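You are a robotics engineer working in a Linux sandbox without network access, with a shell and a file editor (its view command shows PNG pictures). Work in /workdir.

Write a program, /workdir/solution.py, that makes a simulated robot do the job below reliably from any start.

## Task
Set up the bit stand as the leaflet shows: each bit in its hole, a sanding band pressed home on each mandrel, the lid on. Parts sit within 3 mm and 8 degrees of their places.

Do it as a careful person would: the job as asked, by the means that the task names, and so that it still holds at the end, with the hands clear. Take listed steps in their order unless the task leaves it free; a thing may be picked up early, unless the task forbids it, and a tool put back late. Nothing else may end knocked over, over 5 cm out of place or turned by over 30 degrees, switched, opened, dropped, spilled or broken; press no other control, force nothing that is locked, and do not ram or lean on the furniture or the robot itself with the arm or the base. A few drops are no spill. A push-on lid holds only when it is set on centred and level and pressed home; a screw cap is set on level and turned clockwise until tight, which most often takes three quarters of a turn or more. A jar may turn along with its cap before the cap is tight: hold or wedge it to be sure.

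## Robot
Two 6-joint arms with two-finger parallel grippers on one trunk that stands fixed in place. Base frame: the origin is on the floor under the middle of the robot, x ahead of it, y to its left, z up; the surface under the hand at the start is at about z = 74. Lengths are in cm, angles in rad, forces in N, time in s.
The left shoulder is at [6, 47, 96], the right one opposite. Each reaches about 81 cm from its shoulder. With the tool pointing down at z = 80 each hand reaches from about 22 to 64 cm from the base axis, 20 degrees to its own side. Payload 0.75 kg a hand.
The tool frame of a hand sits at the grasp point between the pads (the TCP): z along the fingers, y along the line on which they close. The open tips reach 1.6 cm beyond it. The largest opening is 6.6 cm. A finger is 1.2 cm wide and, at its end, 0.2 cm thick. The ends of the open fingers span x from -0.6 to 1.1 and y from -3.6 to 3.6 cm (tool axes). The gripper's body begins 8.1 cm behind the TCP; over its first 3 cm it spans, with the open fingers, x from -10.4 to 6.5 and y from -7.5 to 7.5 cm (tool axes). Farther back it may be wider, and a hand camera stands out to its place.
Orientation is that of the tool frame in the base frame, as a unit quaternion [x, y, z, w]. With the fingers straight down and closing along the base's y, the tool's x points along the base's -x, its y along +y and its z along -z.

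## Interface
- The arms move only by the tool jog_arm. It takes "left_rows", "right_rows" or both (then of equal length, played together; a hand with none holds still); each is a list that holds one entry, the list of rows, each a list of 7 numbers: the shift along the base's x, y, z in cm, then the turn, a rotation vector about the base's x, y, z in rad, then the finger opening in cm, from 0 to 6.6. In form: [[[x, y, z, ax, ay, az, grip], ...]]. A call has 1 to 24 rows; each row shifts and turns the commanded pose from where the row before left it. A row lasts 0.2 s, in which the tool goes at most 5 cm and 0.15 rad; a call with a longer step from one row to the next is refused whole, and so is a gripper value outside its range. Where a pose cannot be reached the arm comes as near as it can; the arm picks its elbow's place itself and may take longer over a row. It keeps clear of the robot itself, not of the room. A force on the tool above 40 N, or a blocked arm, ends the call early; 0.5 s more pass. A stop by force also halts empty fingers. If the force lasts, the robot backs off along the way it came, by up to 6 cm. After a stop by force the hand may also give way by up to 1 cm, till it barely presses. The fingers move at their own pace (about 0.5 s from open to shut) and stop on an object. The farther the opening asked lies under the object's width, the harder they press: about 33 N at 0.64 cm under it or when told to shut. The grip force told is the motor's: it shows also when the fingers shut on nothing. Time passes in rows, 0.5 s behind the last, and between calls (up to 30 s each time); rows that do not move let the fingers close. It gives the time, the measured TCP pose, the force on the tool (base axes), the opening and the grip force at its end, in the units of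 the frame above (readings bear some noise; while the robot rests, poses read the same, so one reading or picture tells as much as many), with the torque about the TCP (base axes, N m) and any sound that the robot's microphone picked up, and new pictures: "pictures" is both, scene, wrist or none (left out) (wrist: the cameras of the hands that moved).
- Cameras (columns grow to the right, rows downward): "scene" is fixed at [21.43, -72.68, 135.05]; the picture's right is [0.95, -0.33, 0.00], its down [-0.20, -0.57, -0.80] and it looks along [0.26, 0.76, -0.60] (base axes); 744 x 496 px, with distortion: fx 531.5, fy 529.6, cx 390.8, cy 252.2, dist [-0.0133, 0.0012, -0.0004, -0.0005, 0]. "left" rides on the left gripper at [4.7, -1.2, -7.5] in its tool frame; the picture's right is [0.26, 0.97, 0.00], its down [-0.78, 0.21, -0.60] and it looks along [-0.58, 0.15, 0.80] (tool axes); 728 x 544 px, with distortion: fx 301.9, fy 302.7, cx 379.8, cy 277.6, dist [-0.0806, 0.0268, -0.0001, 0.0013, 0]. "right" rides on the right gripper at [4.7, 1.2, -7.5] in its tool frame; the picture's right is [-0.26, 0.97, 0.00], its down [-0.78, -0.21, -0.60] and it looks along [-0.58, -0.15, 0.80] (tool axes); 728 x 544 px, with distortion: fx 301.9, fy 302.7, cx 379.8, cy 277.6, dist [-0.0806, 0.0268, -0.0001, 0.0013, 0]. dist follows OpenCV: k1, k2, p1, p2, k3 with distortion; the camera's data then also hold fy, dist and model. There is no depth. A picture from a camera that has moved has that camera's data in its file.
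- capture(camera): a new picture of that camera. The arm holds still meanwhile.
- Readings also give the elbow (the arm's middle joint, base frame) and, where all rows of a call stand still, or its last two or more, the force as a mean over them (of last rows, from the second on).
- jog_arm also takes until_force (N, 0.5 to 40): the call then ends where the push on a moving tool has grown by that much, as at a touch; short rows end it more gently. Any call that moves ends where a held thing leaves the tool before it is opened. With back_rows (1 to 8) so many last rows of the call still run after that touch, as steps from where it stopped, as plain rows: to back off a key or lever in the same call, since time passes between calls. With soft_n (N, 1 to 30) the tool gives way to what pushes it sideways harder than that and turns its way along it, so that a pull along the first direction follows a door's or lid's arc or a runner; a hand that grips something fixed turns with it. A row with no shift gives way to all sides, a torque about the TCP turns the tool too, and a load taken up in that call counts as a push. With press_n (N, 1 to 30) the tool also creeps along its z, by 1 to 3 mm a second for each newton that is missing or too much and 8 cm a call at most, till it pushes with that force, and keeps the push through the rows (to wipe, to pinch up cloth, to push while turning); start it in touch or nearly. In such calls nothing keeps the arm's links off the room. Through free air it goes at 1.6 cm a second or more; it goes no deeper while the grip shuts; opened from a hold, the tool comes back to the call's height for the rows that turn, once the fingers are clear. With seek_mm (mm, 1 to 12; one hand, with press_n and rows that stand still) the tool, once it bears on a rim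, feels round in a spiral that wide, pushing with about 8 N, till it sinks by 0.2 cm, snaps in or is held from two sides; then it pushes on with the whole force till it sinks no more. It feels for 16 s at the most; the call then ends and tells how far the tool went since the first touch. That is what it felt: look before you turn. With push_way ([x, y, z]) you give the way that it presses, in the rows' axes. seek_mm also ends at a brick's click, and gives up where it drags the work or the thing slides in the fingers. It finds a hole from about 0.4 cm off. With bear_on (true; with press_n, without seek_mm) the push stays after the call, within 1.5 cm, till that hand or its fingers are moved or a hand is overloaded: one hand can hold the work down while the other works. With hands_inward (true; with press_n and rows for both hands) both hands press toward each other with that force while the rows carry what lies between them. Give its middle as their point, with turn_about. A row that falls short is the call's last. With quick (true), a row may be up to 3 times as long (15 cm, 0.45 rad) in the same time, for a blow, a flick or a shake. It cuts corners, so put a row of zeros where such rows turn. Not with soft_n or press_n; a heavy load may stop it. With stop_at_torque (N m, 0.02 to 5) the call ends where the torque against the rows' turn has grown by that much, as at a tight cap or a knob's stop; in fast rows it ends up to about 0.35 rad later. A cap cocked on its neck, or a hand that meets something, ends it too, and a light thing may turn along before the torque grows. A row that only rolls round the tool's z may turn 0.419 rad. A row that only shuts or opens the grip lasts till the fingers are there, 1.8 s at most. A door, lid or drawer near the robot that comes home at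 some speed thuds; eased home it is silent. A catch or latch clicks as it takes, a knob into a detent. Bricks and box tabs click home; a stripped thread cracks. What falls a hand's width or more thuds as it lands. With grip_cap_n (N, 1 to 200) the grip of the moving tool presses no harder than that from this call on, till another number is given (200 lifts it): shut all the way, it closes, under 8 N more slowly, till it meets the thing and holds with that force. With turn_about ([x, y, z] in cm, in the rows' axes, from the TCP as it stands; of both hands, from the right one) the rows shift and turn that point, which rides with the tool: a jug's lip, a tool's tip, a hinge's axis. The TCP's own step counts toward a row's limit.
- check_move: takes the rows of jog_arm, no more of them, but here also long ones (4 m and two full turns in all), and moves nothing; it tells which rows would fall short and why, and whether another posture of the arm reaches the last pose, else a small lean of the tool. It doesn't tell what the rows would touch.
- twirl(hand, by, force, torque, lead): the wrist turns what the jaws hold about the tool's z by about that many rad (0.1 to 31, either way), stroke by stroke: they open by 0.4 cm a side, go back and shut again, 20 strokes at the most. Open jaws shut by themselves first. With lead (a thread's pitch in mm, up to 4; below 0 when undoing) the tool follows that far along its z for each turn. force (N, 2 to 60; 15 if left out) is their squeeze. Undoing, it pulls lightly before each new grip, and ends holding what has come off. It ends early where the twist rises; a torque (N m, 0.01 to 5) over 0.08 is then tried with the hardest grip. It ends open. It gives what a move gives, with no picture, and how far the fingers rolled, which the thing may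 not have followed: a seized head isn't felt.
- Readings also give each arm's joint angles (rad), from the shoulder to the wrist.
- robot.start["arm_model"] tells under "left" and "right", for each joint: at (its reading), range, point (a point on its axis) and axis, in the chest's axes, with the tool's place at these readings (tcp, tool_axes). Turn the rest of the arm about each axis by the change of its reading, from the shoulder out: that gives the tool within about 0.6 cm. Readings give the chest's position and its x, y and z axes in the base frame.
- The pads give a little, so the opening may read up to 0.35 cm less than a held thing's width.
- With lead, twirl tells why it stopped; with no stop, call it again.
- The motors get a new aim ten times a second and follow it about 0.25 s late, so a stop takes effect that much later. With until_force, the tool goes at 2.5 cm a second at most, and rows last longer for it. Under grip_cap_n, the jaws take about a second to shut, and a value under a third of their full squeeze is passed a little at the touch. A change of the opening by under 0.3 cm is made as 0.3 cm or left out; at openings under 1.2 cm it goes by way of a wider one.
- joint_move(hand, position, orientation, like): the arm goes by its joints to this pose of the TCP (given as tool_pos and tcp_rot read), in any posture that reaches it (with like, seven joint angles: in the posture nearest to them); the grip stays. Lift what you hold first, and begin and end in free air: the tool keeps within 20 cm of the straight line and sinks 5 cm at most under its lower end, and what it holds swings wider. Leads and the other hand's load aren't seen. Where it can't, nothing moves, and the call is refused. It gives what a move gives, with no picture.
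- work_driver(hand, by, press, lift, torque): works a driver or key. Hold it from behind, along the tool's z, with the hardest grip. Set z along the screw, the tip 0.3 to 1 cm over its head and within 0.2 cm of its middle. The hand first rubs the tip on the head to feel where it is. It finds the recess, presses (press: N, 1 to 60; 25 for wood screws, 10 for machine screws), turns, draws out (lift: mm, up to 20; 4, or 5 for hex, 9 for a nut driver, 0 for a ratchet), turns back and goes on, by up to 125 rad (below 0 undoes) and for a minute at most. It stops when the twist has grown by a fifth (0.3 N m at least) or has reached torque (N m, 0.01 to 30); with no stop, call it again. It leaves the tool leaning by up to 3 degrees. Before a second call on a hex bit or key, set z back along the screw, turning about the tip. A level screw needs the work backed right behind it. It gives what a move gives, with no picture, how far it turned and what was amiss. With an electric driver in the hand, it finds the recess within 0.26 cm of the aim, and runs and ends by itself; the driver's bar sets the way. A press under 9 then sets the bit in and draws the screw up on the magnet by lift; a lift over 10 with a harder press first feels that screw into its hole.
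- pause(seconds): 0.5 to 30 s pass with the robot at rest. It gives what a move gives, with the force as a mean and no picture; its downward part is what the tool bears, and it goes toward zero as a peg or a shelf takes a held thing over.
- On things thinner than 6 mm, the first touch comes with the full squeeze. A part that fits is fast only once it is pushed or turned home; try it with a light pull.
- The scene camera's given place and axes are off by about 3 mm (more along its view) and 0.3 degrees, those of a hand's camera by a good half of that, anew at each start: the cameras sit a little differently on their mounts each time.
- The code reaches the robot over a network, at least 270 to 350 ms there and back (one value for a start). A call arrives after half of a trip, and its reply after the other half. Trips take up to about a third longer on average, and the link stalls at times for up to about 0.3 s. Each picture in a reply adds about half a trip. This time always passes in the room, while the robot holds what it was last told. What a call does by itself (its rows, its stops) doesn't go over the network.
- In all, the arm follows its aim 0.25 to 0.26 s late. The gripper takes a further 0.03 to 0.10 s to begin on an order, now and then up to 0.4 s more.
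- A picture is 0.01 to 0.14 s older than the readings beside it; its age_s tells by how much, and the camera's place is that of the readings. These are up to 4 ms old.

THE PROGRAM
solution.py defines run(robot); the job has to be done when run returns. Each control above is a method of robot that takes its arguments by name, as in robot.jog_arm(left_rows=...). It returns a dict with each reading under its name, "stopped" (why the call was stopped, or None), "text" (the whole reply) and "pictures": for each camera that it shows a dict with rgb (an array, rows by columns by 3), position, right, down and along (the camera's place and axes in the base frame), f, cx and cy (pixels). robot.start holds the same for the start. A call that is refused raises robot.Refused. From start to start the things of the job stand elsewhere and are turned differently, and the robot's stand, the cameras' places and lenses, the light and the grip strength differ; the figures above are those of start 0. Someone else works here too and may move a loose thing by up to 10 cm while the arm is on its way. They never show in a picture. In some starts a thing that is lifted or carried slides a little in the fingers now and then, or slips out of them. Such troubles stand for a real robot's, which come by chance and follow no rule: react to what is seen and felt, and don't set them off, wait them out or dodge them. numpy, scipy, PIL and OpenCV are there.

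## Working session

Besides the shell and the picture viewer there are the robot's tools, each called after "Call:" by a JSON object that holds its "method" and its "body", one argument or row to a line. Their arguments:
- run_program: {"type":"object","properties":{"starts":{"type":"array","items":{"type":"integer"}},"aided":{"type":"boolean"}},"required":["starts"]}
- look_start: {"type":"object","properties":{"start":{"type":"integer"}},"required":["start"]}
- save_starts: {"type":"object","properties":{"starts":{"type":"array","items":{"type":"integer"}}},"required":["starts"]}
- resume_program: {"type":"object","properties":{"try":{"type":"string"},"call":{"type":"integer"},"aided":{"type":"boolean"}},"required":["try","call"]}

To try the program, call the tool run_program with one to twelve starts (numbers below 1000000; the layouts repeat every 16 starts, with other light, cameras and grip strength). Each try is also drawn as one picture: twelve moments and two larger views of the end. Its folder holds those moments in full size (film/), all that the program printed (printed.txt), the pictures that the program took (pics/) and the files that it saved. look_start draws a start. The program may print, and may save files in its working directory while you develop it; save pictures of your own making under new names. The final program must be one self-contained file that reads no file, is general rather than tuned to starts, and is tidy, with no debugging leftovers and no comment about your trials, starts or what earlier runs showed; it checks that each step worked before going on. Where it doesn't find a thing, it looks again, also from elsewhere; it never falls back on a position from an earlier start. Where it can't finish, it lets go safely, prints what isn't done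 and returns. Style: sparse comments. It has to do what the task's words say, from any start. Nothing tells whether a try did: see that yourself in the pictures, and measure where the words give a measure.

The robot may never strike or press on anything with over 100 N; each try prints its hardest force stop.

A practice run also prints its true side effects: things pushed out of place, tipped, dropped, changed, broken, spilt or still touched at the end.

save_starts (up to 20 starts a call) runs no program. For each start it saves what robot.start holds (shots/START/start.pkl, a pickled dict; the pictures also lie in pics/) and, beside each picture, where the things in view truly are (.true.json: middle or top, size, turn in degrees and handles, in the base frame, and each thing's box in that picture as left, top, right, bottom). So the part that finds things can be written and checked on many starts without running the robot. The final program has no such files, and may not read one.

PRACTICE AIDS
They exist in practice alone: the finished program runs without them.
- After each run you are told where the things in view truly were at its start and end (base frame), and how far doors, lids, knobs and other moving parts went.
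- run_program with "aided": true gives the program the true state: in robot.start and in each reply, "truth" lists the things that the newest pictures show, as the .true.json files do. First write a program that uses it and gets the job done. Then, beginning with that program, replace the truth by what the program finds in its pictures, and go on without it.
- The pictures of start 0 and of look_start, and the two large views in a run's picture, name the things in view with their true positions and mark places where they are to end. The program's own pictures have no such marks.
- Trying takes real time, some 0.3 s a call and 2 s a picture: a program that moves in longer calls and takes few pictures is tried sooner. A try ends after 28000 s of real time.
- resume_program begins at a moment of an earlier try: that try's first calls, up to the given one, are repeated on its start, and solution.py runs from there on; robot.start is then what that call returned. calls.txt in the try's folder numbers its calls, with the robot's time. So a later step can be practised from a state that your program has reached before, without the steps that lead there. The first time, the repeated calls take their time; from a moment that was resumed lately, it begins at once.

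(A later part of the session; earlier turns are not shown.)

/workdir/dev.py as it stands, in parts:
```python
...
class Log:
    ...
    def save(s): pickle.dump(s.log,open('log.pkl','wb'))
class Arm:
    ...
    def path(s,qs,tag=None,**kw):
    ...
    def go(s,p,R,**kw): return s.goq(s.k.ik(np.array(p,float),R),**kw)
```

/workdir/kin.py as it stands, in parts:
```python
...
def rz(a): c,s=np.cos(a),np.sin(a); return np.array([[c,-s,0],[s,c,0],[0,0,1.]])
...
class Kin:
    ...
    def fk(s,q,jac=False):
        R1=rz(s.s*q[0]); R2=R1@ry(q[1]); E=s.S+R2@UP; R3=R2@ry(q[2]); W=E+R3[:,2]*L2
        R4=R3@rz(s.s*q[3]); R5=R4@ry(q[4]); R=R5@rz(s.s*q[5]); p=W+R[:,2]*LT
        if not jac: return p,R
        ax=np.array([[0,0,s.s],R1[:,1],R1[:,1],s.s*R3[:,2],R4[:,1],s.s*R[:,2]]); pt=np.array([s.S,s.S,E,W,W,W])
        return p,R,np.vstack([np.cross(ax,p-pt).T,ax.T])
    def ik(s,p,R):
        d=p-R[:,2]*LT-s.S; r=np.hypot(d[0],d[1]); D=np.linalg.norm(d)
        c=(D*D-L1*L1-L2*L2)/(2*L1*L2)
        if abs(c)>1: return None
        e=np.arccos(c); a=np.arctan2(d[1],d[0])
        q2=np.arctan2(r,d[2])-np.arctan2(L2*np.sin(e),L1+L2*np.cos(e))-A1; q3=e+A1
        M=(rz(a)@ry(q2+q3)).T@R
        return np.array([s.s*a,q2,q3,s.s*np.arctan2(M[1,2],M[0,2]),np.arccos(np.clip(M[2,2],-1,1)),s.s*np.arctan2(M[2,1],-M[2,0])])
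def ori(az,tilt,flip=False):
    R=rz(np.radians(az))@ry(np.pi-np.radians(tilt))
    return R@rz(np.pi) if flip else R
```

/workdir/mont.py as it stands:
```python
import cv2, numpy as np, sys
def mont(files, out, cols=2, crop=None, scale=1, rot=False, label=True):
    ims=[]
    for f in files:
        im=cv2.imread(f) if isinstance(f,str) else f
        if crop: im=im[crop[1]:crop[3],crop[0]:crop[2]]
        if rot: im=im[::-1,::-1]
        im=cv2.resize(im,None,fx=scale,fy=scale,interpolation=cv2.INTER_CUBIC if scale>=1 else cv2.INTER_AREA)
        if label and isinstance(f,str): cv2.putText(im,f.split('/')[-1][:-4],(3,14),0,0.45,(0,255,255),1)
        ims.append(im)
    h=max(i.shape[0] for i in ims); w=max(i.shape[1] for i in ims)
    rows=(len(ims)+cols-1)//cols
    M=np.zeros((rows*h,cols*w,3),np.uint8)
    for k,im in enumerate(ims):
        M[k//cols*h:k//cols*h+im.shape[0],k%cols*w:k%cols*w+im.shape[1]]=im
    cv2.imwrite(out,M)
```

```bash
cd /workdir; cat > t2.py <<'EOF'
import pickle, numpy as np
from kin import *
np.set_printoptions(precision=1,suppress=True,linewidth=200)
log=pickle.load(open('runs/004_start3/log.pkl','rb'))
k=Kin('left')
last=None
for n,kw,r,tag in log[2:]:
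    h,qc,t=tag
    q=np.delete(r['left_joint angles'],2)
    p,R,J=k.fk(q,True); J[:3]/=100
    tau=J.T@np.r_[r['left_contact_force'],r['left_ft_torque']]
    b=[x['centre'] for x in r['truth'] if x['name']=='bit stand base']
    if last is None: q0=qc; print(np.round(q0,3)); last=1
    if t and t[1] in (0,1,2,4) or t is None:print(t and t[1:],(qc-q0)[t[1] if t else 0].round(4),(q-q0)*1000,(tau*10).round(0),(np.array(r['left_tool_pos'])-k.fk(q0)[0])*10,b[0][0] if b else '')
EOF
python3 t2.py; python3 -c "
from mont import *
import glob
f=sorted(glob.glob('runs/004_start3/pics/*left.png'))
mont([f[1],f[-1]],'v/a.png')"
```

```text
[ 0.8  0.8  1.3 -0.   0.5  0. ]
None 0.0 [ -6.6 -11.6  28.4  25.3   2.6 -25.1] [ 3. -1. 15. -0. 11. -0.] [-4.8  6.1 -4. ] 55.3
(0, 0.005) 0.005 [ -1.6  -9.6  28.4  25.3  -1.4 -23.1] [ 6.  0. 14.  1.  9.  0.] [-6.4  3.5 -3.7] 56.5
(0, 0.01) 0.01 [  4.4  -8.6  27.4  24.3  -6.4 -23.1] [-0.  1. 20.  1. 12.  1.] [-7.6  1.1 -4.2] 56.5
(0, 0.015) 0.015 [  7.4  -8.6  27.4  29.3  -6.4 -33.1] [ 1.  0. 12. -1.  7. -1.] [-9.3 -1.  -3.9] 56.5
(0, 0.02) 0.02 [ 11.4  -8.6  25.4  32.3  -6.4 -37.1] [-3. -1. 11. -1.  8. -1.] [-11.3  -3.6  -3.9] 56.5
(0, 0.03) 0.03 [ 25.4  -8.6  25.4  31.3  -8.4 -28.1] [ 3. -1. 10.  0.  8. -0.] [-16.8  -9.5  -3.7] 56.5
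(0, 0.04) 0.04 [ 35.4  -4.6  20.4  22.3  -1.4 -21.1] [-2. -0. 15. -0. 10.  0.] [-20.8 -13.7  -4.2] 56.5
(0, 0.042) 0.042 [ 35.4  -4.6  18.4  29.3  -3.4 -28.1] [ 2. -5. -2.  0.  0. -0.] [-20.7 -14.5  -4. ] 56.5
(0, 0.044) 0.044 [ 35.4  -4.6  18.4  29.3  -3.4 -26.1] [ 1. -3.  9.  0.  6. -0.] [-20.7 -14.9  -4. ] 56.5
(0, 0.046) 0.046 [ 37.4  -4.6  18.4  34.3  -3.4 -33.1] [ 4. -2.  7. -0.  5. -1.] [-22.  -16.   -3.9] 56.5
(0, 0.03) 0.03 [ 26.4  -3.6  18.4  31.3   0.6 -32.1] [-4. -4.  8. -1.  6.  0.] [-17.1 -10.6  -4.3] 56.5
(0, 0.02) 0.02 [ 14.4  -3.6  16.4  36.3   0.6 -39.1] [ 3.  2. 14.  0.  8. -0.] [-12.   -5.5  -4.4] 56.5
(0, 0.01) 0.01 [  2.4  -3.6  16.4  41.3   0.6 -44.1] [ 1.  4. 21. -1. 12. -0.] [-7.4 -1.1 -4.4] 56.5
(0, 0) 0.0 [ -2.6  -3.6  16.4  29.3  -4.4 -30.1] [-2.  3.  9.  0.  4.  0.] [-3.7  1.6 -3.7] 56.5
(0, -0.01) -0.01 [-14.6  -1.6  14.4  34.3  -1.4 -37.1] [ 3. -3.  9. -0.  7. -0.] [ 1.1  7.1 -4.3] 56.5
(0, -0.02) -0.02 [-25.6  -1.6  14.4  38.3  -1.4 -37.1] [ 4. -4.  7.  1.  5.  0.] [ 4.8 11.8 -4.4] 56.5
(0, -0.03) -0.03 [-30.6  -1.6  14.4  22.3  -3.4 -25.1] [ 0. -7. -3.  1.  0.  1.] [ 8.7 14.9 -3.9] 56.5
(0, -0.032) -0.032 [-32.6  -1.6  14.4  22.3  -3.4 -25.1] [ -3. -10.  -9.   0.  -3.   0.] [ 9.1 15.4 -4. ] 56.5
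(0, -0.034) -0.034 [-35.6  -1.6  14.4  24.3  -4.4 -28.1] [ 8. -3. -0.  1.  1. -1.] [11.  17.6 -4.4] 56.5
(0, 0) 0.0 [ -1.6  -1.6  14.4  24.3  -4.4 -21.1] [-7. -2.  2. -0.  1.  1.] [-4.   1.  -4.4] 56.5
(1, 0.005) 0.003 [ -1.6  -1.6  14.4  22.3  -3.4 -21.1] [ 5.  3. 12.  2.  7.  1.] [-4.2  1.4 -4.7] 56.5
(1, 0.01) 0.006 [ -1.6  -1.6  14.4  24.3  -6.4 -25.1] [-1. -7.  4. -1.  3. -0.] [-3.7  1.  -4.7] 56.5
(1, 0.015) 0.009 [ -2.6   2.4  14.4  27.3  -3.4 -28.1] [  1. -11.  -2.  -0.   2.  -0.] [-3.8  2.  -5.8] 56.5
(1, 0.02) 0.012 [ -2.6   5.4  14.4  31.3  -6.4 -32.1] [-0. -4.  3. -1.  2. -1.] [-4.1  1.8 -8. ] 56.5
(1, 0.03) 0.018 [ -2.6   9.4  14.4  32.3 -10.4 -33.1] [ -2. -15. -10.  -1.  -2.  -0.] [ -4.2   1.7 -10.2] 56.5
(1, 0.04) 0.024 [ -2.6  17.4  14.4  31.3  -3.4 -33.1] [ 3. -5.  8.  0.  5. -0.] [ -5.7   3.7 -16.2] 56.5
(1, 0.042) 0.0252 [ -2.6  17.4  14.4  32.3  -1.4 -35.1] [  4. -11.  -1.  -0.   2.  -1.] [ -5.6   3.8 -16.3] 56.5
(1, 0.044) 0.0264 [ -2.6  17.4  14.4  32.3  -3.4 -37.1] [ -2. -11.  -1.  -0.   2.   0.] [ -5.5   4.  -16.5] 56.5
(1, 0.046) 0.0276 [ -4.6  19.4  14.4  34.3  -4.4 -39.1] [ 2. -4.  2. -0.  3. -0.] [ -5.4   4.  -17.7] 56.5
(1, 0.03) 0.018 [ -4.6  19.4  14.4  38.3  -1.4 -44.1] [ 3. -4. -7. -0. -3. -0.] [ -6.    4.2 -18.1] 56.5
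(1, 0.02) 0.012 [ -4.6  19.4  14.4  25.3  -6.4 -25.1] [ -5.  -3. -10.  -0.  -6.   0.] [ -4.5   4.7 -17.6] 56.5
(1, 0.01) 0.006 [ -4.6  19.4  16.4  29.3  -4.4 -26.1] [ 5.  4. -6.  0. -4. -0.] [ -4.9   4.6 -17.6] 56.5
(1, 0) 0.0 [ -4.6  19.4  16.4  31.3  -6.4 -26.1] [ 0. 10. -5.  1. -4.  1.] [ -4.9   4.4 -17.4] 56.5
(1, -0.01) -0.006 [ -4.6  17.4  16.4  31.3  -3.4 -26.1] [-4.  9. -9. -1. -8.  0.] [ -5.2   4.8 -16.8] 56.5
(1, -0.02) -0.012 [ -4.6  12.4  16.4  18.3  -3.4 -19.1] [-3. 10. -3. -0. -5.  0.] [ -4.1   5.1 -13.6] 56.5
(1, -0.03) -0.018 [ -4.6   9.4  16.4  17.3  -1.4 -18.1] [-1. 14. -1.  1. -3.  0.] [ -3.7   4.8 -11.2] 56.5
(1, -0.032) -0.0192 [ -4.6   7.4  16.4  17.3  -1.4 -18.1] [-0. 18.  2.  1. -2.  0.] [ -3.6   4.6 -10.8] 56.5
(1, -0.034) -0.0204 [ -4.6   3.4  16.4  17.3  -1.4 -18.1] [-6. 16. -1. -1. -4.  0.] [-3.3  4.4 -8.6] 56.5
(1, 0) 0.0 [ -4.6   3.4  16.4  20.3 -11.4 -21.1] [-1. -2. -5. -1. -3. -1.] [-2.3  2.7 -7.2] 56.5
(2, 0.005) 0.003 [ -4.6   3.4  16.4  22.3  -4.4 -21.1] [ 5. -2. -5.  0. -3. -0.] [-3.3  3.5 -7.9] 56.5
(2, 0.01) 0.006 [ -4.6   3.4  16.4  22.3  -6.4 -21.1] [ -3. -10. -16.  -1.  -7.  -0.] [-3.2  3.3 -7.8] 56.5
(2, 0.015) 0.009 [ -4.6   3.4  21.4  20.3   0.6 -21.1] [ 1.  6. 11. -1.  5. -1.] [ -5.2   5.3 -10.3] 56.5
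(2, 0.02) 0.012 [ -4.6   3.4  21.4  22.3   2.6 -21.1] [ 4. -5. -6.  0. -2. -1.] [ -5.3   5.3 -10.4] 56.5
(2, 0.03) 0.018 [ -4.6   3.4  28.4  22.3 -10.4 -21.1] [  0.  -2. -11.  -1.  -6.  -1.] [ -5.7   5.8 -12.4] 56.5
(2, 0.04) 0.024 [ -4.6   3.4  32.4  22.3  -3.4 -21.1] [  2.  -8. -18.   0. -10.   0.] [ -7.    7.  -13.9] 56.5
(2, 0.042) 0.0252 [ -4.6   3.4  35.4  22.3  -4.4 -21.1] [  5.  -5. -14.   1.  -7.  -0.] [ -7.9   7.6 -15.1] 56.5
(2, 0.044) 0.0264 [ -2.6   3.4  35.4  22.3  -4.4 -21.1] [ -4.  -7. -13.  -0.  -6.   0.] [ -8.    7.7 -15.3] 56.5
(2, 0.046) 0.0276 [ -2.6   3.4  42.4  22.3 -10.4 -21.1] [ -0.  -9. -16.  -0.  -8.  -0.] [ -9.    8.  -16.9] 56.5
(2, 0.03) 0.018 [ -2.6   3.4  41.4  22.3   0.6 -21.1] [ 1. 11. 17.  0.  8.  0.] [ -9.8   9.3 -17.4] 56.5
(2, 0.02) 0.012 [ -2.6   3.4  35.4  20.3  -3.4 -19.1] [ 0.  9. 17.  1.  9.  1.] [ -8.1   8.1 -15.3] 56.5
(2, 0.01) 0.006 [ -2.6   3.4  28.4  18.3  -4.4 -19.1] [-2.  4.  0.  1. -0.  1.] [ -6.2   6.5 -12.7] 56.5
(2, 0) 0.0 [ -2.6   3.4  23.4  17.3  -1.4 -18.1] [ 1.  6. 15.  1.  7.  0.] [ -5.1   5.6 -10.8] 56.5
(2, -0.01) -0.006 [ -2.6   3.4  18.4  20.3  -4.4 -21.1] [ 0. 12. 11.  1.  5.  1.] [-3.9  3.9 -8.7] 56.5
(2, -0.02) -0.012 [ -2.6   3.4   6.4  22.3   3.6 -23.1] [ 3.  2. 11.  0.  7. -0.] [-2.   2.2 -4.9] 56.5
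(2, -0.03) -0.018 [ -2.6   3.4   6.4  25.3  -3.4 -26.1] [-1.  2.  5.  1.  3.  0.] [-1.6  1.  -4.2] 56.5
(2, -0.032) -0.0192 [ -2.6   3.4   4.4  25.3  -3.4 -26.1] [-4.  5. 11.  0.  6.  1.] [-1.4  0.9 -3.9] 56.5
(2, -0.034) -0.0204 [ -2.6   3.4   1.4  25.3  -1.4 -26.1] [ 7.  9. 19.  1.  9.  0.] [-0.5  0.1 -2.8] 56.5
(2, 0) 0.0 [ -2.6   3.4   9.4  27.3  -1.4 -26.1] [  1.  -4. -14.  -1.  -9.  -1.] [-2.6  2.1 -5.6] 56.5
(4, 0.005) 0.0075 [ -4.6   3.4  20.4  20.3   3.6 -21.1] [ 7.  3.  1.  1. -0. -0.] [-4.9  5.3 -9.8] 56.5
(4, 0.01) 0.015 [ -4.6   3.4  20.4  20.3   5.6 -21.1] [ 0.  2. -1. -1. -2. -1.] [ -5.3   5.6 -10.1] 56.5
(4, 0.015) 0.0225 [ -4.6   3.4  20.4  22.3   7.6 -21.1] [ 0. -1. -6. -0. -4. -0.] [ -5.7   5.4 -10. ] 56.5
(4, 0.02) 0.03 [ -4.6   3.4  20.4  20.3  21.6 -21.1] [ 2. -3. -7. -0. -4. -0.] [ -7.4   7.3 -11.5] 56.5
(4, 0.03) 0.045 [ -2.6   2.4  20.4  20.3  35.6 -19.1] [ 4.  5.  3.  0. -0. -0.] [ -9.3   9.1 -12.8] 56.5
(4, 0.04) 0.06 [ -4.6   2.4  20.4  20.3  47.6 -21.1] [ 3.  3. -3. -0. -3. -0.] [-10.7  10.3 -14.1] 56.5
(4, 0.042) 0.063 [ -4.6   2.4  21.4  20.3  47.6 -21.1] [  3.  -3. -15.   0.  -9.  -0.] [-10.9  10.5 -14.3] 56.5
(4, 0.044) 0.066 [ -4.6   2.4  21.4  15.3  52.6 -18.1] [-4.  0. -3. -1. -3. -0.] [-11.6  11.5 -15.3] 56.5
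(4, 0.046) 0.069 [ -4.6   2.4  21.4  20.3  57.6 -23.1] [ 5.  2.  1.  0. -0. -0.] [-12.3  11.8 -15.6] 56.5
(4, 0.03) 0.045 [ -4.6   2.4  21.4  27.3  45.6 -28.1] [-1. -1.  4. -0.  3. -0.] [-11.3   9.8 -14.2] 56.5
(4, 0.02) 0.03 [ -4.6   2.4  21.4  31.3  31.6 -30.1] [6. 2. 6. 1. 4. 0.] [ -9.6   7.9 -12.8] 56.5
(4, 0.01) 0.015 [ -4.6   2.4  21.4  31.3  17.6 -30.1] [3. 4. 9. 1. 6. 0.] [ -7.8   6.2 -11. ] 56.5
(4, 0) 0.0 [ -4.6   2.4  20.4  24.3  -3.4 -25.1] [ 2. -1.  2. -0.  2. -0.] [-4.5  4.5 -8.8] 56.5
(4, -0.01) -0.015 [ -4.6   2.4  20.4  27.3 -15.4 -28.1] [0. 8. 7. 1. 4. 0.] [-3.2  2.7 -7.5] 56.5
(4, -0.02) -0.03 [ -4.6   2.4  20.4  27.3 -25.4 -28.1] [-4.  3. 10. -0.  6.  0.] [-1.6  1.4 -6.2] 56.5
(4, -0.03) -0.045 [ -4.6   2.4  20.4  36.3 -46.4 -35.1] [ -2. -11. -10.  -0.  -4.   0.] [ 0.6 -1.8 -3.8] 56.5
(4, -0.032) -0.048 [ -4.6   2.4  20.4  34.3 -48.4 -35.1] [1. 0. 1. 1. 1. 0.] [ 0.8 -1.7 -3.7] 56.5
(4, -0.034) -0.051 [ -4.6   2.4  18.4  34.3 -51.4 -35.1] [-3. -1. -3. -0. -1.  0.] [ 1.5 -2.2 -2.9] 56.5
(4, 0) 0.0 [ -4.6   2.4  20.4  29.3 -13.4 -30.1] [ 2. -2. -5.  1. -3.  1.] [-3.   2.5 -7.1] 56.5
```

View /workdir/v/a.png

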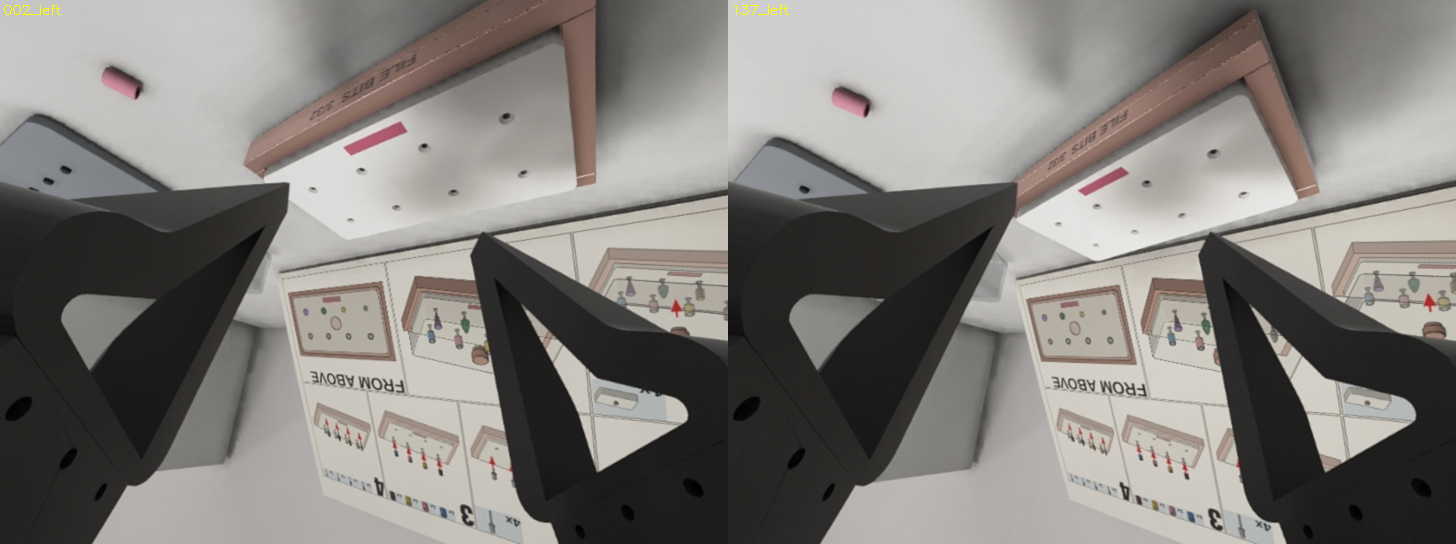

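```bash
cd /workdir; cat > geo.py <<'EOF'
import numpy as np, cv2, json, pickle
from kin import *
np.set_printoptions(precision=2,suppress=True,linewidth=200)
def Kof(p): return np.array([[p['f'],0,p['cx']],[0,p['fy'],p['cy']],[0,0,1.]]),np.array(p['dist'],float)
def rays(p,uv):
    K,D=Kof(p); n=cv2.undistortPointsIter(np.array(uv,float).reshape(-1,1,2),K,D,None,None,(3,30,1e-9)).reshape(-1,2)
    return np.c_[n,np.ones(len(n))]
def camR(p): return np.array([p['right'],p['down'],p['along']]).T
def onplane(p,uv,z):
    d=rays(p,uv)@camR(p).T; o=np.array(p['position']); return o+d*((z-o[2])/d[:,2])[:,None]
def project(p,X,R=None,o=None):
    R=camR(p) if R is None else R; o=np.array(p['position']) if o is None else o
    K,D=Kof(p); return cv2.projectPoints(((np.array(X,float).reshape(-1,3)-o)@R).reshape(-1,1,3),np.zeros(3),np.zeros(3),K,D)[0].reshape(-1,2)
def load(f):
    p=json.load(open(f[:-4]+'.json')); p['rgb']=cv2.imread(f)[:,:,::-1].copy(); return p
def rectify(p,c,yaw,z,w,h,res,R=None,o=None):
    u,v=np.meshgrid(np.arange(-w/2,w/2,res),np.arange(h/2,-h/2,-res))
    X=np.stack([u,v,0*u],-1).reshape(-1,3)@rz(np.radians(yaw)).T+[c[0],c[1],z]
    m=project(p,X,R,o).reshape(*u.shape,2).astype(np.float32)
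    return cv2.remap(p['rgb'],m,None,cv2.INTER_CUBIC)
EOF
cat > t3.py <<'EOF'
from geo import *
from mont import *
ims=[]
for s in [3,6,13,14]:
    p=load(f'shots/{s}/pics/000_scene.png'); T={t['name']:t for t in json.load(open(f'shots/{s}/pics/000_scene.true.json'))['things']}
    b=T['bit stand base']; im=rectify(p,b['centre'],b['yaw'],76.6,18,11,0.025)[:,:,::-1].copy()
    for x in np.arange(-8,9): cv2.line(im,(int(360+x*40),0),(int(360+x*40),10),(0,0,255))
    for y in np.arange(-5,6): cv2.line(im,(0,int(220+y*40)),(10,int(220+y*40)),(0,0,255))
    ims.append(im)
mont(ims,'v/a.png')
log=pickle.load(open('runs/004_start3/log.pkl','rb'))
for l in log[-3:]: print(l[0],l[2]['left_tool_pos'],l[2]['left_joint angles'],l[2]['left_contact_force'])
for s in [0,1,3]:
    T=json.load(open(f'shots/{s}/pics/000_scene.true.json'))['things']; b=[t for t in T if t['name']=='bit board'][0]
    print([(t['name'][:8],((np.array(t['centre'])-b['centre'])@rz(np.radians(b['yaw'])))[:2].round(1).tolist()) for t in T if t['size'][2]>3.9 and t['size'][0]<2])
EOF
python3 t3.py
```

```text
jog_arm [51.06, 4.85, 82.2] [0.747, 0.756, 0.0, 1.325, 0.03, 0.504, -0.031] [0.1, 0.0, 0.6]
pause [51.07, 4.84, 82.21] [0.747, 0.756, 0.0, 1.323, 0.03, 0.504, -0.031] [0.6, -0.1, -0.4]
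pause [51.06, 4.84, 82.23] [0.747, 0.756, 0.0, 1.323, 0.031, 0.504, -0.031] [0.2, -0.3, -0.2]
[('ceramic ', [1.8, 2.1]), ('carbide ', [-5.3, -2.0]), ('silicone', [5.4, -2.0]), ('nylon br', [-1.8, 1.9]), ('band man', [-1.7, -2.0]), ('band man', [1.9, -1.9]), ('band man', [-5.4, 2.0]), ('band man', [5.4, 2.0])]
[('ceramic ', [1.8, 2.0]), ('carbide ', [-5.3, -2.1]), ('silicone', [5.4, -2.1]), ('nylon br', [-1.8, 1.9]), ('band man', [-1.7, -2.0]), ('band man', [1.8, -2.0]), ('band man', [-5.3, 2.0]), ('band man', [5.4, 2.0])]
[('ceramic ', [1.7, 2.0]), ('carbide ', [-5.5, -2.0]), ('silicone', [5.4, -2.0]), ('nylon br', [-1.9, 1.9]), ('band man', [-1.8, -2.0]), ('band man', [1.8, -2.0]), ('band man', [-5.5, 2.0]), ('band man', [5.3, 2.1])]
```

View /workdir/v/a.png

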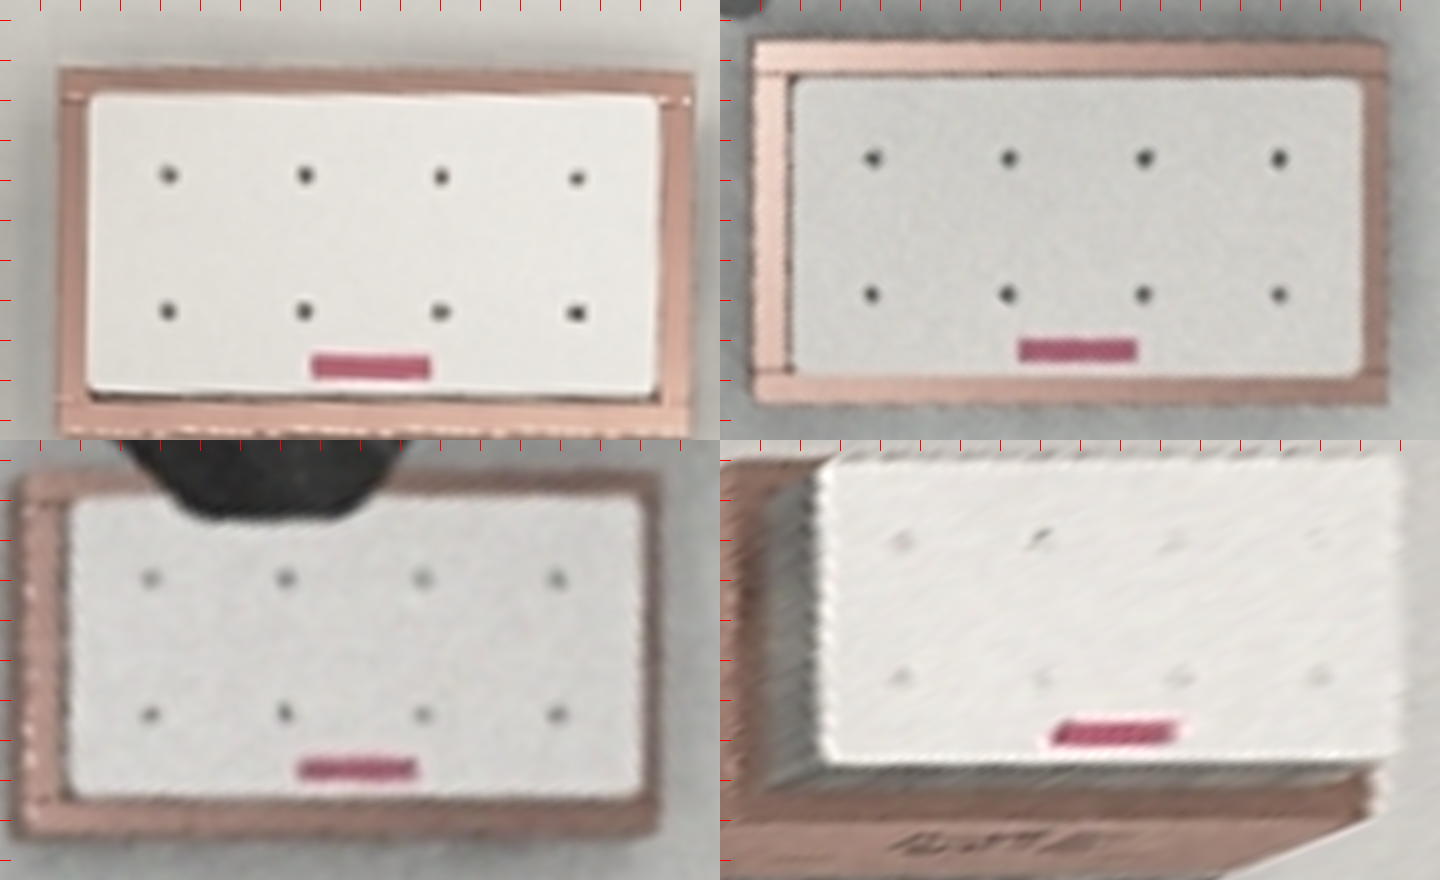

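```bash
cd /workdir; cat > t4.py <<'EOF'
from geo import *
from mont import *
from scipy.optimize import least_squares
H=np.array([[x,y,0] for y in(1.7,-1.7) for x in(-5.1,-1.7,1.7,5.1)])
def blobs(p):
    g=cv2.cvtColor(p['rgb'],cv2.COLOR_RGB2GRAY).astype(np.float32)
    bg=cv2.morphologyEx(cv2.GaussianBlur(g,(0,0),1),cv2.MORPH_CLOSE,np.ones((21,21)))
    d=1-g/bg; m=((d>0.1)&(bg>100)).astype(np.uint8)
    n,l,st,c=cv2.connectedComponentsWithStats(m)
    return np.array([c[i] for i in range(1,n) if 6<st[i,4]<300 and st[i,4]>0.45*st[i,2]*st[i,3]])
def pnp(p,b):
    X=H@rz(np.radians(b['yaw'])).T+[*b['centre'][:2],76.6]
    B=blobs(p); u=project(p,X)
    best=max(((np.exp(-(np.linalg.norm((u+(q-u[k]))[:,None]-B[None],axis=2).min(1)/6)**2).sum()-np.linalg.norm(q-u[k])/100),tuple(q-u[k])) for q in B for k in range(8))
    u=u+best[1]; R0=camR(p); o0=np.array(p['position']); x=np.zeros(6)
    for tol in (14,6,3):
        D=np.linalg.norm(u[:,None]-B[None],axis=2); ok=D.min(1)<tol; m=B[D.argmin(1)]
        f=lambda x:project(p,X,Rot.from_rotvec(x[3:]).as_matrix()@R0,o0+x[:3])
        r=least_squares(lambda x:np.r_[(f(x)-m)[ok].ravel(),x*1e-2],x); x=r.x; u=f(x)
    return x,ok.sum(),np.sqrt(2*r.cost/ok.sum())
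for run in ['004_start3']:
  log=pickle.load(open(f'runs/{run}/log.pkl','rb'))
  for n,kw,r,tag in log[3:]:
    if r.get('pictures'):
        p=r['pictures']['left']; b=[x for x in r['truth'] if x['name']=='bit stand base'][0]
        x,n,e=pnp(p,b); tcp=np.array(r['left_tool_pos']); o=np.array(p['position'])
        dt=o+x[:3]+Rot.from_rotvec(x[3:]).apply(tcp-o)-tcp
        print(tag[2],n,round(e,2),'cam',x[:3]*10,'tcp',dt*10,np.degrees(x[3:]))
b={'centre':[50.9,5.3,75.3],'yaw':-91}
for f in ['008','009','010','011','013']:
    p=load(f'runs/003_start3/pics/{f}_left.png'); x,n,e=pnp(p,b); print(f,n,round(e,2),x[:3]*10,np.degrees(x[3:]))
EOF
python3 t4.py
```

```text
('j', 0, 0.046) 8 0.25 cam [-5.18 -5.34  0.53] tcp [-4.15 -5.66  2.8 ] [ 0.81 -2.64 -0.74]
('j', 0, -0.034) 8 0.35 cam [-4.54 -3.1   1.65] tcp [-4.2  -4.35  3.82] [ 0.59 -2.22 -1.37]
('j', 1, 0.046) 8 0.23 cam [-5.26 -4.5   1.35] tcp [-4.32 -4.95  3.5 ] [ 0.75 -2.4  -0.82]
('j', 1, -0.034) 8 0.18 cam [-5.39 -4.6   0.59] tcp [-4.46 -5.29  3.14] [ 0.69 -2.67 -0.98]
('j', 2, 0.046) 8 0.28 cam [-5.36 -5.14  1.68] tcp [-4.28 -5.3   3.74] [ 0.95 -2.43 -0.69]
('j', 2, -0.034) 8 0.21 cam [-5.69 -5.24  2.37] tcp [-4.9  -5.52  4.19] [ 1.05 -2.28 -0.8 ]
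('j', 3, 0.046) 8 0.33 cam [-5.21 -4.66  1.01] tcp [-4.2  -5.05  3.29] [ 0.84 -2.54 -0.8 ]
('j', 3, -0.034) 8 0.27 cam [-5.2  -4.57  0.93] tcp [-4.46 -5.28  3.2 ] [ 0.74 -2.46 -1.02]
('j', 4, 0.046) 8 0.41 cam [-4.28 -4.05  0.87] tcp [-3.35 -4.78  3.06] [ 0.69 -2.41 -1.09]
('j', 4, -0.034) 8 0.17 cam [-5.23 -3.71  0.7 ] tcp [-4.76 -4.52  2.8 ] [ 0.79 -2.34 -1.07]
('j', 5, 0.046) 8 0.24 cam [-5.61 -4.8   1.35] tcp [-4.54 -5.2   3.8 ] [ 0.89 -2.62 -0.82]
('j', 5, -0.034) 8 0.38 cam [-6.23 -5.43  1.91] tcp [-5.12 -5.46  3.93] [ 1.06 -2.54 -0.62]
008 1 0.0 [-0.05  0.03 -0.01] [ 4.25  5.47 -2.44]
009 1 0.0 [-0.04 -0.03  0.01] [-4.    4.3  -1.21]
010 8 0.32 [ 0.31 -5.84  2.16] [ 1.09 -1.58 -0.76]
011 8 0.5 [ 0.15 -4.53 -0.35] [ 0.81 -1.35 -0.73]
013 8 0.15 [ 0.24 -5.25  0.6 ] [ 0.91 -1.43 -0.74]
```

```bash
cd /workdir; cat > solution.py <<'EOF'
import sys; sys.path.append('/workdir')
from dev import *
np.set_printoptions(precision=1,suppress=True,linewidth=200)
def run(robot):
    robot=Log(robot)
    L=Arm(robot,'left'); Rr=Arm(robot,'right')
    L.R=ori(0,0); Rr.R=ori(0,0)
    def show(t,A=L):
        h=A.h; p=np.array(A.r[h+'_tool_pos']); R=Rot.from_quat(A.r[h+'_tcp_rot']).as_matrix()
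        print(t,'cmd',(A.p-P)*10,'pos',(p-P)*10,'dq',(A.q()-A.qc)*1000,'F',A.r[h+'_contact_force'],A.r[h+'_ft_torque'])
    Rr.go([35,-30,100],ori(0,0))
    P=np.array([42,-3,82.]); O=ori(-54,33)
    L.go(P+[0,0,8],O); show('above')
    L.go(P,O); show('arrive')
    for i in range(6): L.path([L.qc]); show('null')
    for i in range(3): L.path([L.qc]*5); show('null5')
    for i in range(3): L.r=robot.pause(seconds=1); show('pause')
    for rep in range(3):
      for amp in (1.5,):
        qs=[L.k.ik(P,O)+np.array([.3,1,.4,.5,.5,.5])*0.02*amp*(-1)**i*(1-i/12) for i in range(13)]
        L.path(qs); show('dither')
    for ax in range(3):
        for i in range(8):
            d=np.zeros(3); d[ax]=-0.05; L.go(L.p+d,O); show('step%d'%ax)
    L.grip=0
    L.go(P+[0,0,-4],O); show('low')
    for i in range(16):
        L.go(L.p+[0,0,-0.5],O); show('down')
    for i in range(8):
        L.go(L.p+[0,0,1],O); show('up')
    robot.save()
EOF
```

```text
(no output)
```

Call:
{"method": "run_program", "body": {
  "starts": [13],
  "aided": true
}}

```text
start 13: the program crashed; ended at 26 s after 16 calls; force stops 0; side effects: none; picture: runs/005_start13/film.png
truly, at the start (base frame, cm): bit stand base middle [48.9, 5.2, 75.3], turned 37.0 degrees; ceramic flame bit middle [54.2, 25.0, 77.1], turned -86.0 degrees; silicone polisher bit middle [50.4, 21.1, 77.2], turned -86.0 degrees; nylon brush bit middle [53.8, 28.6, 77.1], turned -86.0 degrees; band mandrel middle [49.9, 28.3, 77.0], turned -86.0 degrees; band mandrel middle [50.2, 24.7, 77.0], turned -86.0 degrees; band mandrel middle [53.6, 32.2, 77.0], turned -86.0 degrees; band mandrel middle [54.5, 21.4, 77.0], turned -86.0 degrees; bit stand lid middle [55.2, -33.1, 77.7], turned 103.0 degrees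; brown sanding band middle [50.2, -7.3, 74.4], turned 3.0 degrees; yellow sanding band middle [33.1, -17.6, 74.4], turned 8.0 degrees; pink sanding band middle [60.4, -8.5, 74.4], turned 17.0 degrees; blue sanding band middle [36.5, -36.0, 74.4], turned -180.0 degrees; bit board middle [52.0, 26.6, 75.2], turned -86.0 degrees; band board middle [52.7, -27.9, 74.6], turned -94.0 degrees
truly, at the end (base frame, cm): bit stand base middle [48.9, 5.2, 75.3], turned 37.0 degrees; ceramic flame bit middle [54.2, 25.0, 77.1], turned -86.0 degrees; silicone polisher bit middle [50.4, 21.1, 77.2], turned -86.0 degrees; nylon brush bit middle [53.8, 28.6, 77.1], turned -86.0 degrees; band mandrel middle [49.9, 28.3, 77.0], turned -86.0 degrees; band mandrel middle [50.2, 24.7, 77.0], turned -86.0 degrees; band mandrel middle [53.6, 32.2, 77.0], turned -86.0 degrees; band mandrel middle [54.5, 21.4, 77.0], turned -86.0 degrees; bit stand lid middle [55.2, -33.1, 77.7], turned 103.0 degrees; brown sanding band middle [50.2, -7.3, 74.4], turned 3.0 degrees; yellow sanding band middle [33.1, -17.6, 74.4], turned 8.0 degrees; pink sanding band middle [60.4, -8.5, 74.4], turned 17.0 degrees; blue sanding band middle [36.5, -36.0, 74.4], turned -180.0 degrees; band board middle [52.7, -27.9, 74.6], turned -94.0 degrees; bit board middle [52.0, 26.6, 75.2], turned -86.0 degrees; bit stand leaflet middle [75.1, 4.3, 87.3], turned -84.0 degrees
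.  0. 80.] pos [-0.8  4.4 75.1] dq [-5.4  5.7 -1.7  7.4 24.4 -9.7] F [-3.0, 3.7, 1.1] [0.1, 0.14, -0.01]
arrive cmd [-0.  0.  0.] pos [-1.3  2.4  2.2] dq [-1.4 -6.7  0.8  3.  22.2 -6.5] F [1.2, -0.9, 3.2] [0.07, 0.11, 0.0]
null cmd [-0.  0.  0.] pos [-1.3  2.4  1.8] dq [-1.4 -6.7  0.8  3.  20.2 -6.5] F [1.2, -1.2, 2.5] [0.06, 0.12, 0.0]
null cmd [-0.  0.  0.] pos [-1.4  2.4  1.6] dq [-1.4 -6.7  0.8  3.  20.2 -6.5] F [1.3, -0.8, 1.4] [0.09, 0.08, 0.02]
null cmd [-0.  0.  0.] pos [-1.6  2.6  1.2] dq [-1.4 -6.7  0.8  3.  20.2 -6.5] F [1.0, -0.2, 2.1] [0.12, 0.11, 0.0]
null cmd [-0.  0.  0.] pos [-1.6  2.7  1.2] dq [-1.4 -5.7  2.8  3.  20.2 -6.5] F [-0.1, -0.6, 2.2] [0.11, 0.09, 0.03]
null cmd [-0.  0.  0.] pos [-1.7  2.8  0.8] dq [ 0.6 -5.7  2.8  3.  20.2 -6.5] F [1.1, -1.2, 1.7] [0.09, 0.12, 0.02]
null cmd [-0.  0.  0.] pos [-1.8  3.1  0.1] dq [ 0.6 -5.7  2.8  3.  20.2 -6.5] F [1.2, -0.4, 0.7] [0.13, 0.05, -0.01]
null5 cmd [-0.  0.  0.] pos [-2.   3.2 -0.3] dq [ 0.6 -5.7  4.8  3.  20.2 -6.5] F [-0.2, -0.6, 2.0] [0.11, 0.1, 0.01]
null5 cmd [-0.  0.  0.] pos [-2.1  3.2 -0.6] dq [ 0.6 -5.7  4.8  3.  18.2 -6.5] F [0.5, 0.9, 1.2] [0.08, 0.08, -0.03]
null5 cmd [-0.  0.  0.] pos [-2.3  3.3 -0.9] dq [ 0.6 -3.7  4.8  3.  18.2 -6.5] F [-0.7, 0.7, 1.9] [0.06, 0.07, 0.01]
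pause cmd [-0.  0.  0.] pos [-2.3  3.4 -1.5] dq [ 0.6 -3.7  4.8  3.  18.2 -6.5] F [-1.0, 1.1, 2.1] [0.05, 0.06, -0.02]
pause cmd [-0.  0.  0.] pos [-2.4  3.4 -1.8] dq [ 0.6 -3.7  5.8  3.  18.2 -6.5] F [0.2, 1.2, 0.9] [0.08, 0.06, 0.04]
pause cmd [-0.  0.  0.] pos [-2.7  3.6 -1.8] dq [ 0.6 -3.7  5.8  3.  18.2 -6.5] F [0.0, -0.3, 1.2] [0.0, 0.03, -0.03]
Traceback (most recent call last):
  File "solution.py", line 21, in run
    L.path(qs); show('dither')
    ~~~~~~^^^^
  File "/workdir/dev.py", line 23, in path
    s.r=s.robot.jog_arm(**{s.h+'_rows':[rows[:24]]},**k); rows=rows[24:]
        ~~~~~~~~~~~~~~~^^^^^^^^^^^^^^^^^^^^^^^^^^^^^^^^^
  File "/workdir/dev.py", line 7, in f
    r=getattr(s.r,n)(**kw); s.log.append((n,kw,r,s.tag)); return r
Refused: row 2 steps farther than a row can; nothing moved
```

```bash
cd /workdir; cat runs/005_start13/printed.txt
```

```text
above cmd [ 0.  0. 80.] pos [-0.8  4.4 75.1] dq [-5.4  5.7 -1.7  7.4 24.4 -9.7] F [-3.0, 3.7, 1.1] [0.1, 0.14, -0.01]
arrive cmd [-0.  0.  0.] pos [-1.3  2.4  2.2] dq [-1.4 -6.7  0.8  3.  22.2 -6.5] F [1.2, -0.9, 3.2] [0.07, 0.11, 0.0]
null cmd [-0.  0.  0.] pos [-1.3  2.4  1.8] dq [-1.4 -6.7  0.8  3.  20.2 -6.5] F [1.2, -1.2, 2.5] [0.06, 0.12, 0.0]
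null cmd [-0.  0.  0.] pos [-1.4  2.4  1.6] dq [-1.4 -6.7  0.8  3.  20.2 -6.5] F [1.3, -0.8, 1.4] [0.09, 0.08, 0.02]
null cmd [-0.  0.  0.] pos [-1.6  2.6  1.2] dq [-1.4 -6.7  0.8  3.  20.2 -6.5] F [1.0, -0.2, 2.1] [0.12, 0.11, 0.0]
null cmd [-0.  0.  0.] pos [-1.6  2.7  1.2] dq [-1.4 -5.7  2.8  3.  20.2 -6.5] F [-0.1, -0.6, 2.2] [0.11, 0.09, 0.03]
null cmd [-0.  0.  0.] pos [-1.7  2.8  0.8] dq [ 0.6 -5.7  2.8  3.  20.2 -6.5] F [1.1, -1.2, 1.7] [0.09, 0.12, 0.02]
null cmd [-0.  0.  0.] pos [-1.8  3.1  0.1] dq [ 0.6 -5.7  2.8  3.  20.2 -6.5] F [1.2, -0.4, 0.7] [0.13, 0.05, -0.01]
null5 cmd [-0.  0.  0.] pos [-2.   3.2 -0.3] dq [ 0.6 -5.7  4.8  3.  20.2 -6.5] F [-0.2, -0.6, 2.0] [0.11, 0.1, 0.01]
null5 cmd [-0.  0.  0.] pos [-2.1  3.2 -0.6] dq [ 0.6 -5.7  4.8  3.  18.2 -6.5] F [0.5, 0.9, 1.2] [0.08, 0.08, -0.03]
null5 cmd [-0.  0.  0.] pos [-2.3  3.3 -0.9] dq [ 0.6 -3.7  4.8  3.  18.2 -6.5] F [-0.7, 0.7, 1.9] [0.06, 0.07, 0.01]
pause cmd [-0.  0.  0.] pos [-2.3  3.4 -1.5] dq [ 0.6 -3.7  4.8  3.  18.2 -6.5] F [-1.0, 1.1, 2.1] [0.05, 0.06, -0.02]
pause cmd [-0.  0.  0.] pos [-2.4  3.4 -1.8] dq [ 0.6 -3.7  5.8  3.  18.2 -6.5] F [0.2, 1.2, 0.9] [0.08, 0.06, 0.04]
pause cmd [-0.  0.  0.] pos [-2.7  3.6 -1.8] dq [ 0.6 -3.7  5.8  3.  18.2 -6.5] F [0.0, -0.3, 1.2] [0.0, 0.03, -0.03]
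Traceback (most recent call last):
  File "solution.py", line 21, in run
    L.path(qs); show('dither')
    ~~~~~~^^^^
  File "/workdir/dev.py", line 23, in path
    s.r=s.robot.jog_arm(**{s.h+'_rows':[rows[:24]]},**k); rows=rows[24:]
        ~~~~~~~~~~~~~~~^^^^^^^^^^^^^^^^^^^^^^^^^^^^^^^^^
  File "/workdir/dev.py", line 7, in f
    r=getattr(s.r,n)(**kw); s.log.append((n,kw,r,s.tag)); return r
Refused: row 2 steps farther than a row can; nothing moved
```

```bash
cd /workdir; sed -i 's/for amp in (1.5,)/for amp in (0.8,)/; s/for i in range(6): L.path/for i in range(0): L.path/; s/for i in range(3): L.path/for i in range(0): L.path/; s/for i in range(3): L.r=/for i in range(0): L.r=/' solution.py
```

```text
(no output)
```

Call:
{"method": "run_program", "body": {
  "starts": [13],
  "aided": true
}}

```text
start 13: the program ran to its end; ended at 73 s after 55 calls; force stops 2, the hardest at 40 N; side effects: none; picture: runs/006_start13/film.png
truly, at the start (base frame, cm): bit stand base middle [48.9, 5.2, 75.3], turned 37.0 degrees; ceramic flame bit middle [54.2, 25.0, 77.1], turned -86.0 degrees; silicone polisher bit middle [50.4, 21.1, 77.2], turned -86.0 degrees; nylon brush bit middle [53.8, 28.6, 77.1], turned -86.0 degrees; band mandrel middle [49.9, 28.3, 77.0], turned -86.0 degrees; band mandrel middle [50.2, 24.7, 77.0], turned -86.0 degrees; band mandrel middle [53.6, 32.2, 77.0], turned -86.0 degrees; band mandrel middle [54.5, 21.4, 77.0], turned -86.0 degrees; bit stand lid middle [55.2, -33.1, 77.7], turned 103.0 degrees; brown sanding band middle [50.2, -7.3, 74.4], turned 3.0 degrees; yellow sanding band middle [33.1, -17.6, 74.4], turned 8.0 degrees; pink sanding band middle [60.4, -8.5, 74.4], turned 17.0 degrees; blue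 sanding band middle [36.5, -36.0, 74.4], turned -180.0 degrees; bit board middle [52.0, 26.6, 75.2], turned -86.0 degrees; band board middle [52.7, -27.9, 74.6], turned -94.0 degrees
truly, at the end (base frame, cm): bit stand base middle [48.9, 5.2, 75.3], turned 37.0 degrees; ceramic flame bit middle [54.2, 25.0, 77.1], turned -86.0 degrees; silicone polisher bit middle [50.4, 21.1, 77.2], turned -86.0 degrees; nylon brush bit middle [53.8, 28.6, 77.1], turned -86.0 degrees; band mandrel middle [49.9, 28.3, 77.0], turned -86.0 degrees; band mandrel middle [50.2, 24.7, 77.0], turned -86.0 degrees; band mandrel middle [53.6, 32.2, 77.0], turned -86.0 degrees; band mandrel middle [54.5, 21.4, 77.0], turned -86.0 degrees; bit stand lid middle [55.2, -33.1, 77.7], turned 103.0 degrees; brown sanding band middle [50.2, -7.3, 74.4], turned 3.0 degrees; yellow sanding band middle [33.1, -17.6, 74.4], turned 8.0 degrees; pink sanding band middle [60.4, -8.5, 74.4], turned 17.0 degrees; blue sanding band middle [36.5, -36.0, 74.4], turned -180.0 degrees; band board middle [52.7, -27.9, 74.6], turned -94.0 degrees; bit board middle [52.0, 26.6, 75.2], turned -86.0 degrees; bit stand leaflet middle [75.1, 4.3, 87.3], turned -84.0 degrees
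 28.4 -19.4] F [-14.6, 19.3, 25.4] [0.4, 0.21, -0.02]
STOP stopped in row 1 (left hand): the force on the tool passed its limit at 40 N (the readings are from after the stop); the commanded pose is now the measured one
down cmd [ -0.  -0. -85.] pos [ -1.7  -1.3 -62.8] dq [  1.6 -51.1  18.   11.9  31.5 -15.6] F [1.4, -1.9, 0.3] [0.04, 0.06, 0.01]
down cmd [ -0.  -0. -90.] pos [ -0.4  -1.4 -62.3] dq [  0.6 -62.6  21.6  11.1  32.4 -15.9] F [-0.8, 1.4, 2.0] [0.11, 0.12, 0.02]
down cmd [ -0.  -0. -95.] pos [  0.   -1.7 -63.1] dq [  0.6 -72.3  25.5  11.4  34.1 -16.1] F [-5.4, 7.2, 9.0] [0.19, 0.12, 0.06]
down cmd [  -0.   -0. -100.] pos [  0.5  -2.4 -63.1] dq [  0.6 -82.   27.7   9.6  33.7 -15.4] F [-8.6, 11.6, 15.3] [0.3, 0.19, 0.02]
down cmd [  -0.   -0. -105.] pos [  1.   -2.9 -63.2] dq [  0.6 -91.9  32.2   7.8  37.  -13.6] F [-11.9, 19.1, 22.1] [0.38, 0.25, 0.05]
down cmd [  -0.   -0. -110.] pos [  2.   -4.4 -63.2] dq [   0.6 -100.9   34.1    7.1   35.2  -11.9] F [-15.5, 22.7, 27.5] [0.43, 0.29, 0.08]
STOP stopped in row 1 (left hand): the force on the tool passed its limit at 40 N (the readings are from after the stop); the commanded pose is now the measured one
down cmd [  -0.   -0. -115.] pos [  2.6  -5.6 -63. ] dq [   1.6 -111.    35.2    7.4   39.2  -11.1] F [0.4, -1.2, -0.5] [-0.09, -0.06, 0.01]
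down cmd [  -0.   -0. -120.] pos [  3.4  -6.4 -62.3] dq [   1.6 -123.3   40.7    3.6   38.9  -11.4] F [-1.0, 2.5, 3.1] [0.11, 0.12, 0.06]
up cmd [  -0.   -0. -110.] pos [  2.8  -5.5 -62.9] dq [  1.6 -98.9  30.1   0.1  32.2  -6.9] F [4.6, -6.1, -1.7] [-0.21, -0.1, 0.03]
up cmd [  -0.   -0. -100.] pos [  1.8  -3.8 -59.7] dq [  1.6 -84.   22.7  -0.4  40.7  -4.4] F [4.2, -5.8, -4.0] [-0.14, -0.09, 0.0]
up cmd [ -0.  -0. -90.] pos [  1.9  -4.3 -48.4] dq [  1.6 -84.6  17.6  -0.9  40.4  -3.9] F [4.4, -7.1, -4.0] [-0.11, -0.11, 0.0]
up cmd [ -0.  -0. -80.] pos [  1.4  -3.8 -40.2] dq [  1.6 -79.8  10.7  -1.3  49.4  -3.4] F [2.5, -3.6, -5.0] [-0.11, -0.08, -0.01]
up cmd [ -0.  -0. -70.] pos [  1.6  -3.9 -29.7] dq [  1.6 -78.4   5.   -1.7  51.8  -2.9] F [2.8, -4.9, -5.0] [-0.15, -0.09, 0.01]
up cmd [ -0.  -0. -60.] pos [  1.4  -3.7 -21. ] dq [  1.6 -73.6   0.5  -2.1  55.4  -2.5] F [2.1, -2.0, -4.6] [-0.1, -0.11, -0.01]
up cmd [ -0.  -0. -50.] pos [  0.5  -2.8 -13.1] dq [  1.6 -68.4  -2.7  -1.5  60.4  -6.1] F [0.8, -0.1, -3.1] [-0.1, -0.09, -0.02]
up cmd [ -0.  -0. -40.] pos [ 0.9 -3.1 -3.5] dq [  1.6 -66.7  -4.8   0.1  56.8  -5.8] F [1.4, -1.9, -4.3] [-0.09, -0.1, -0.01]
```

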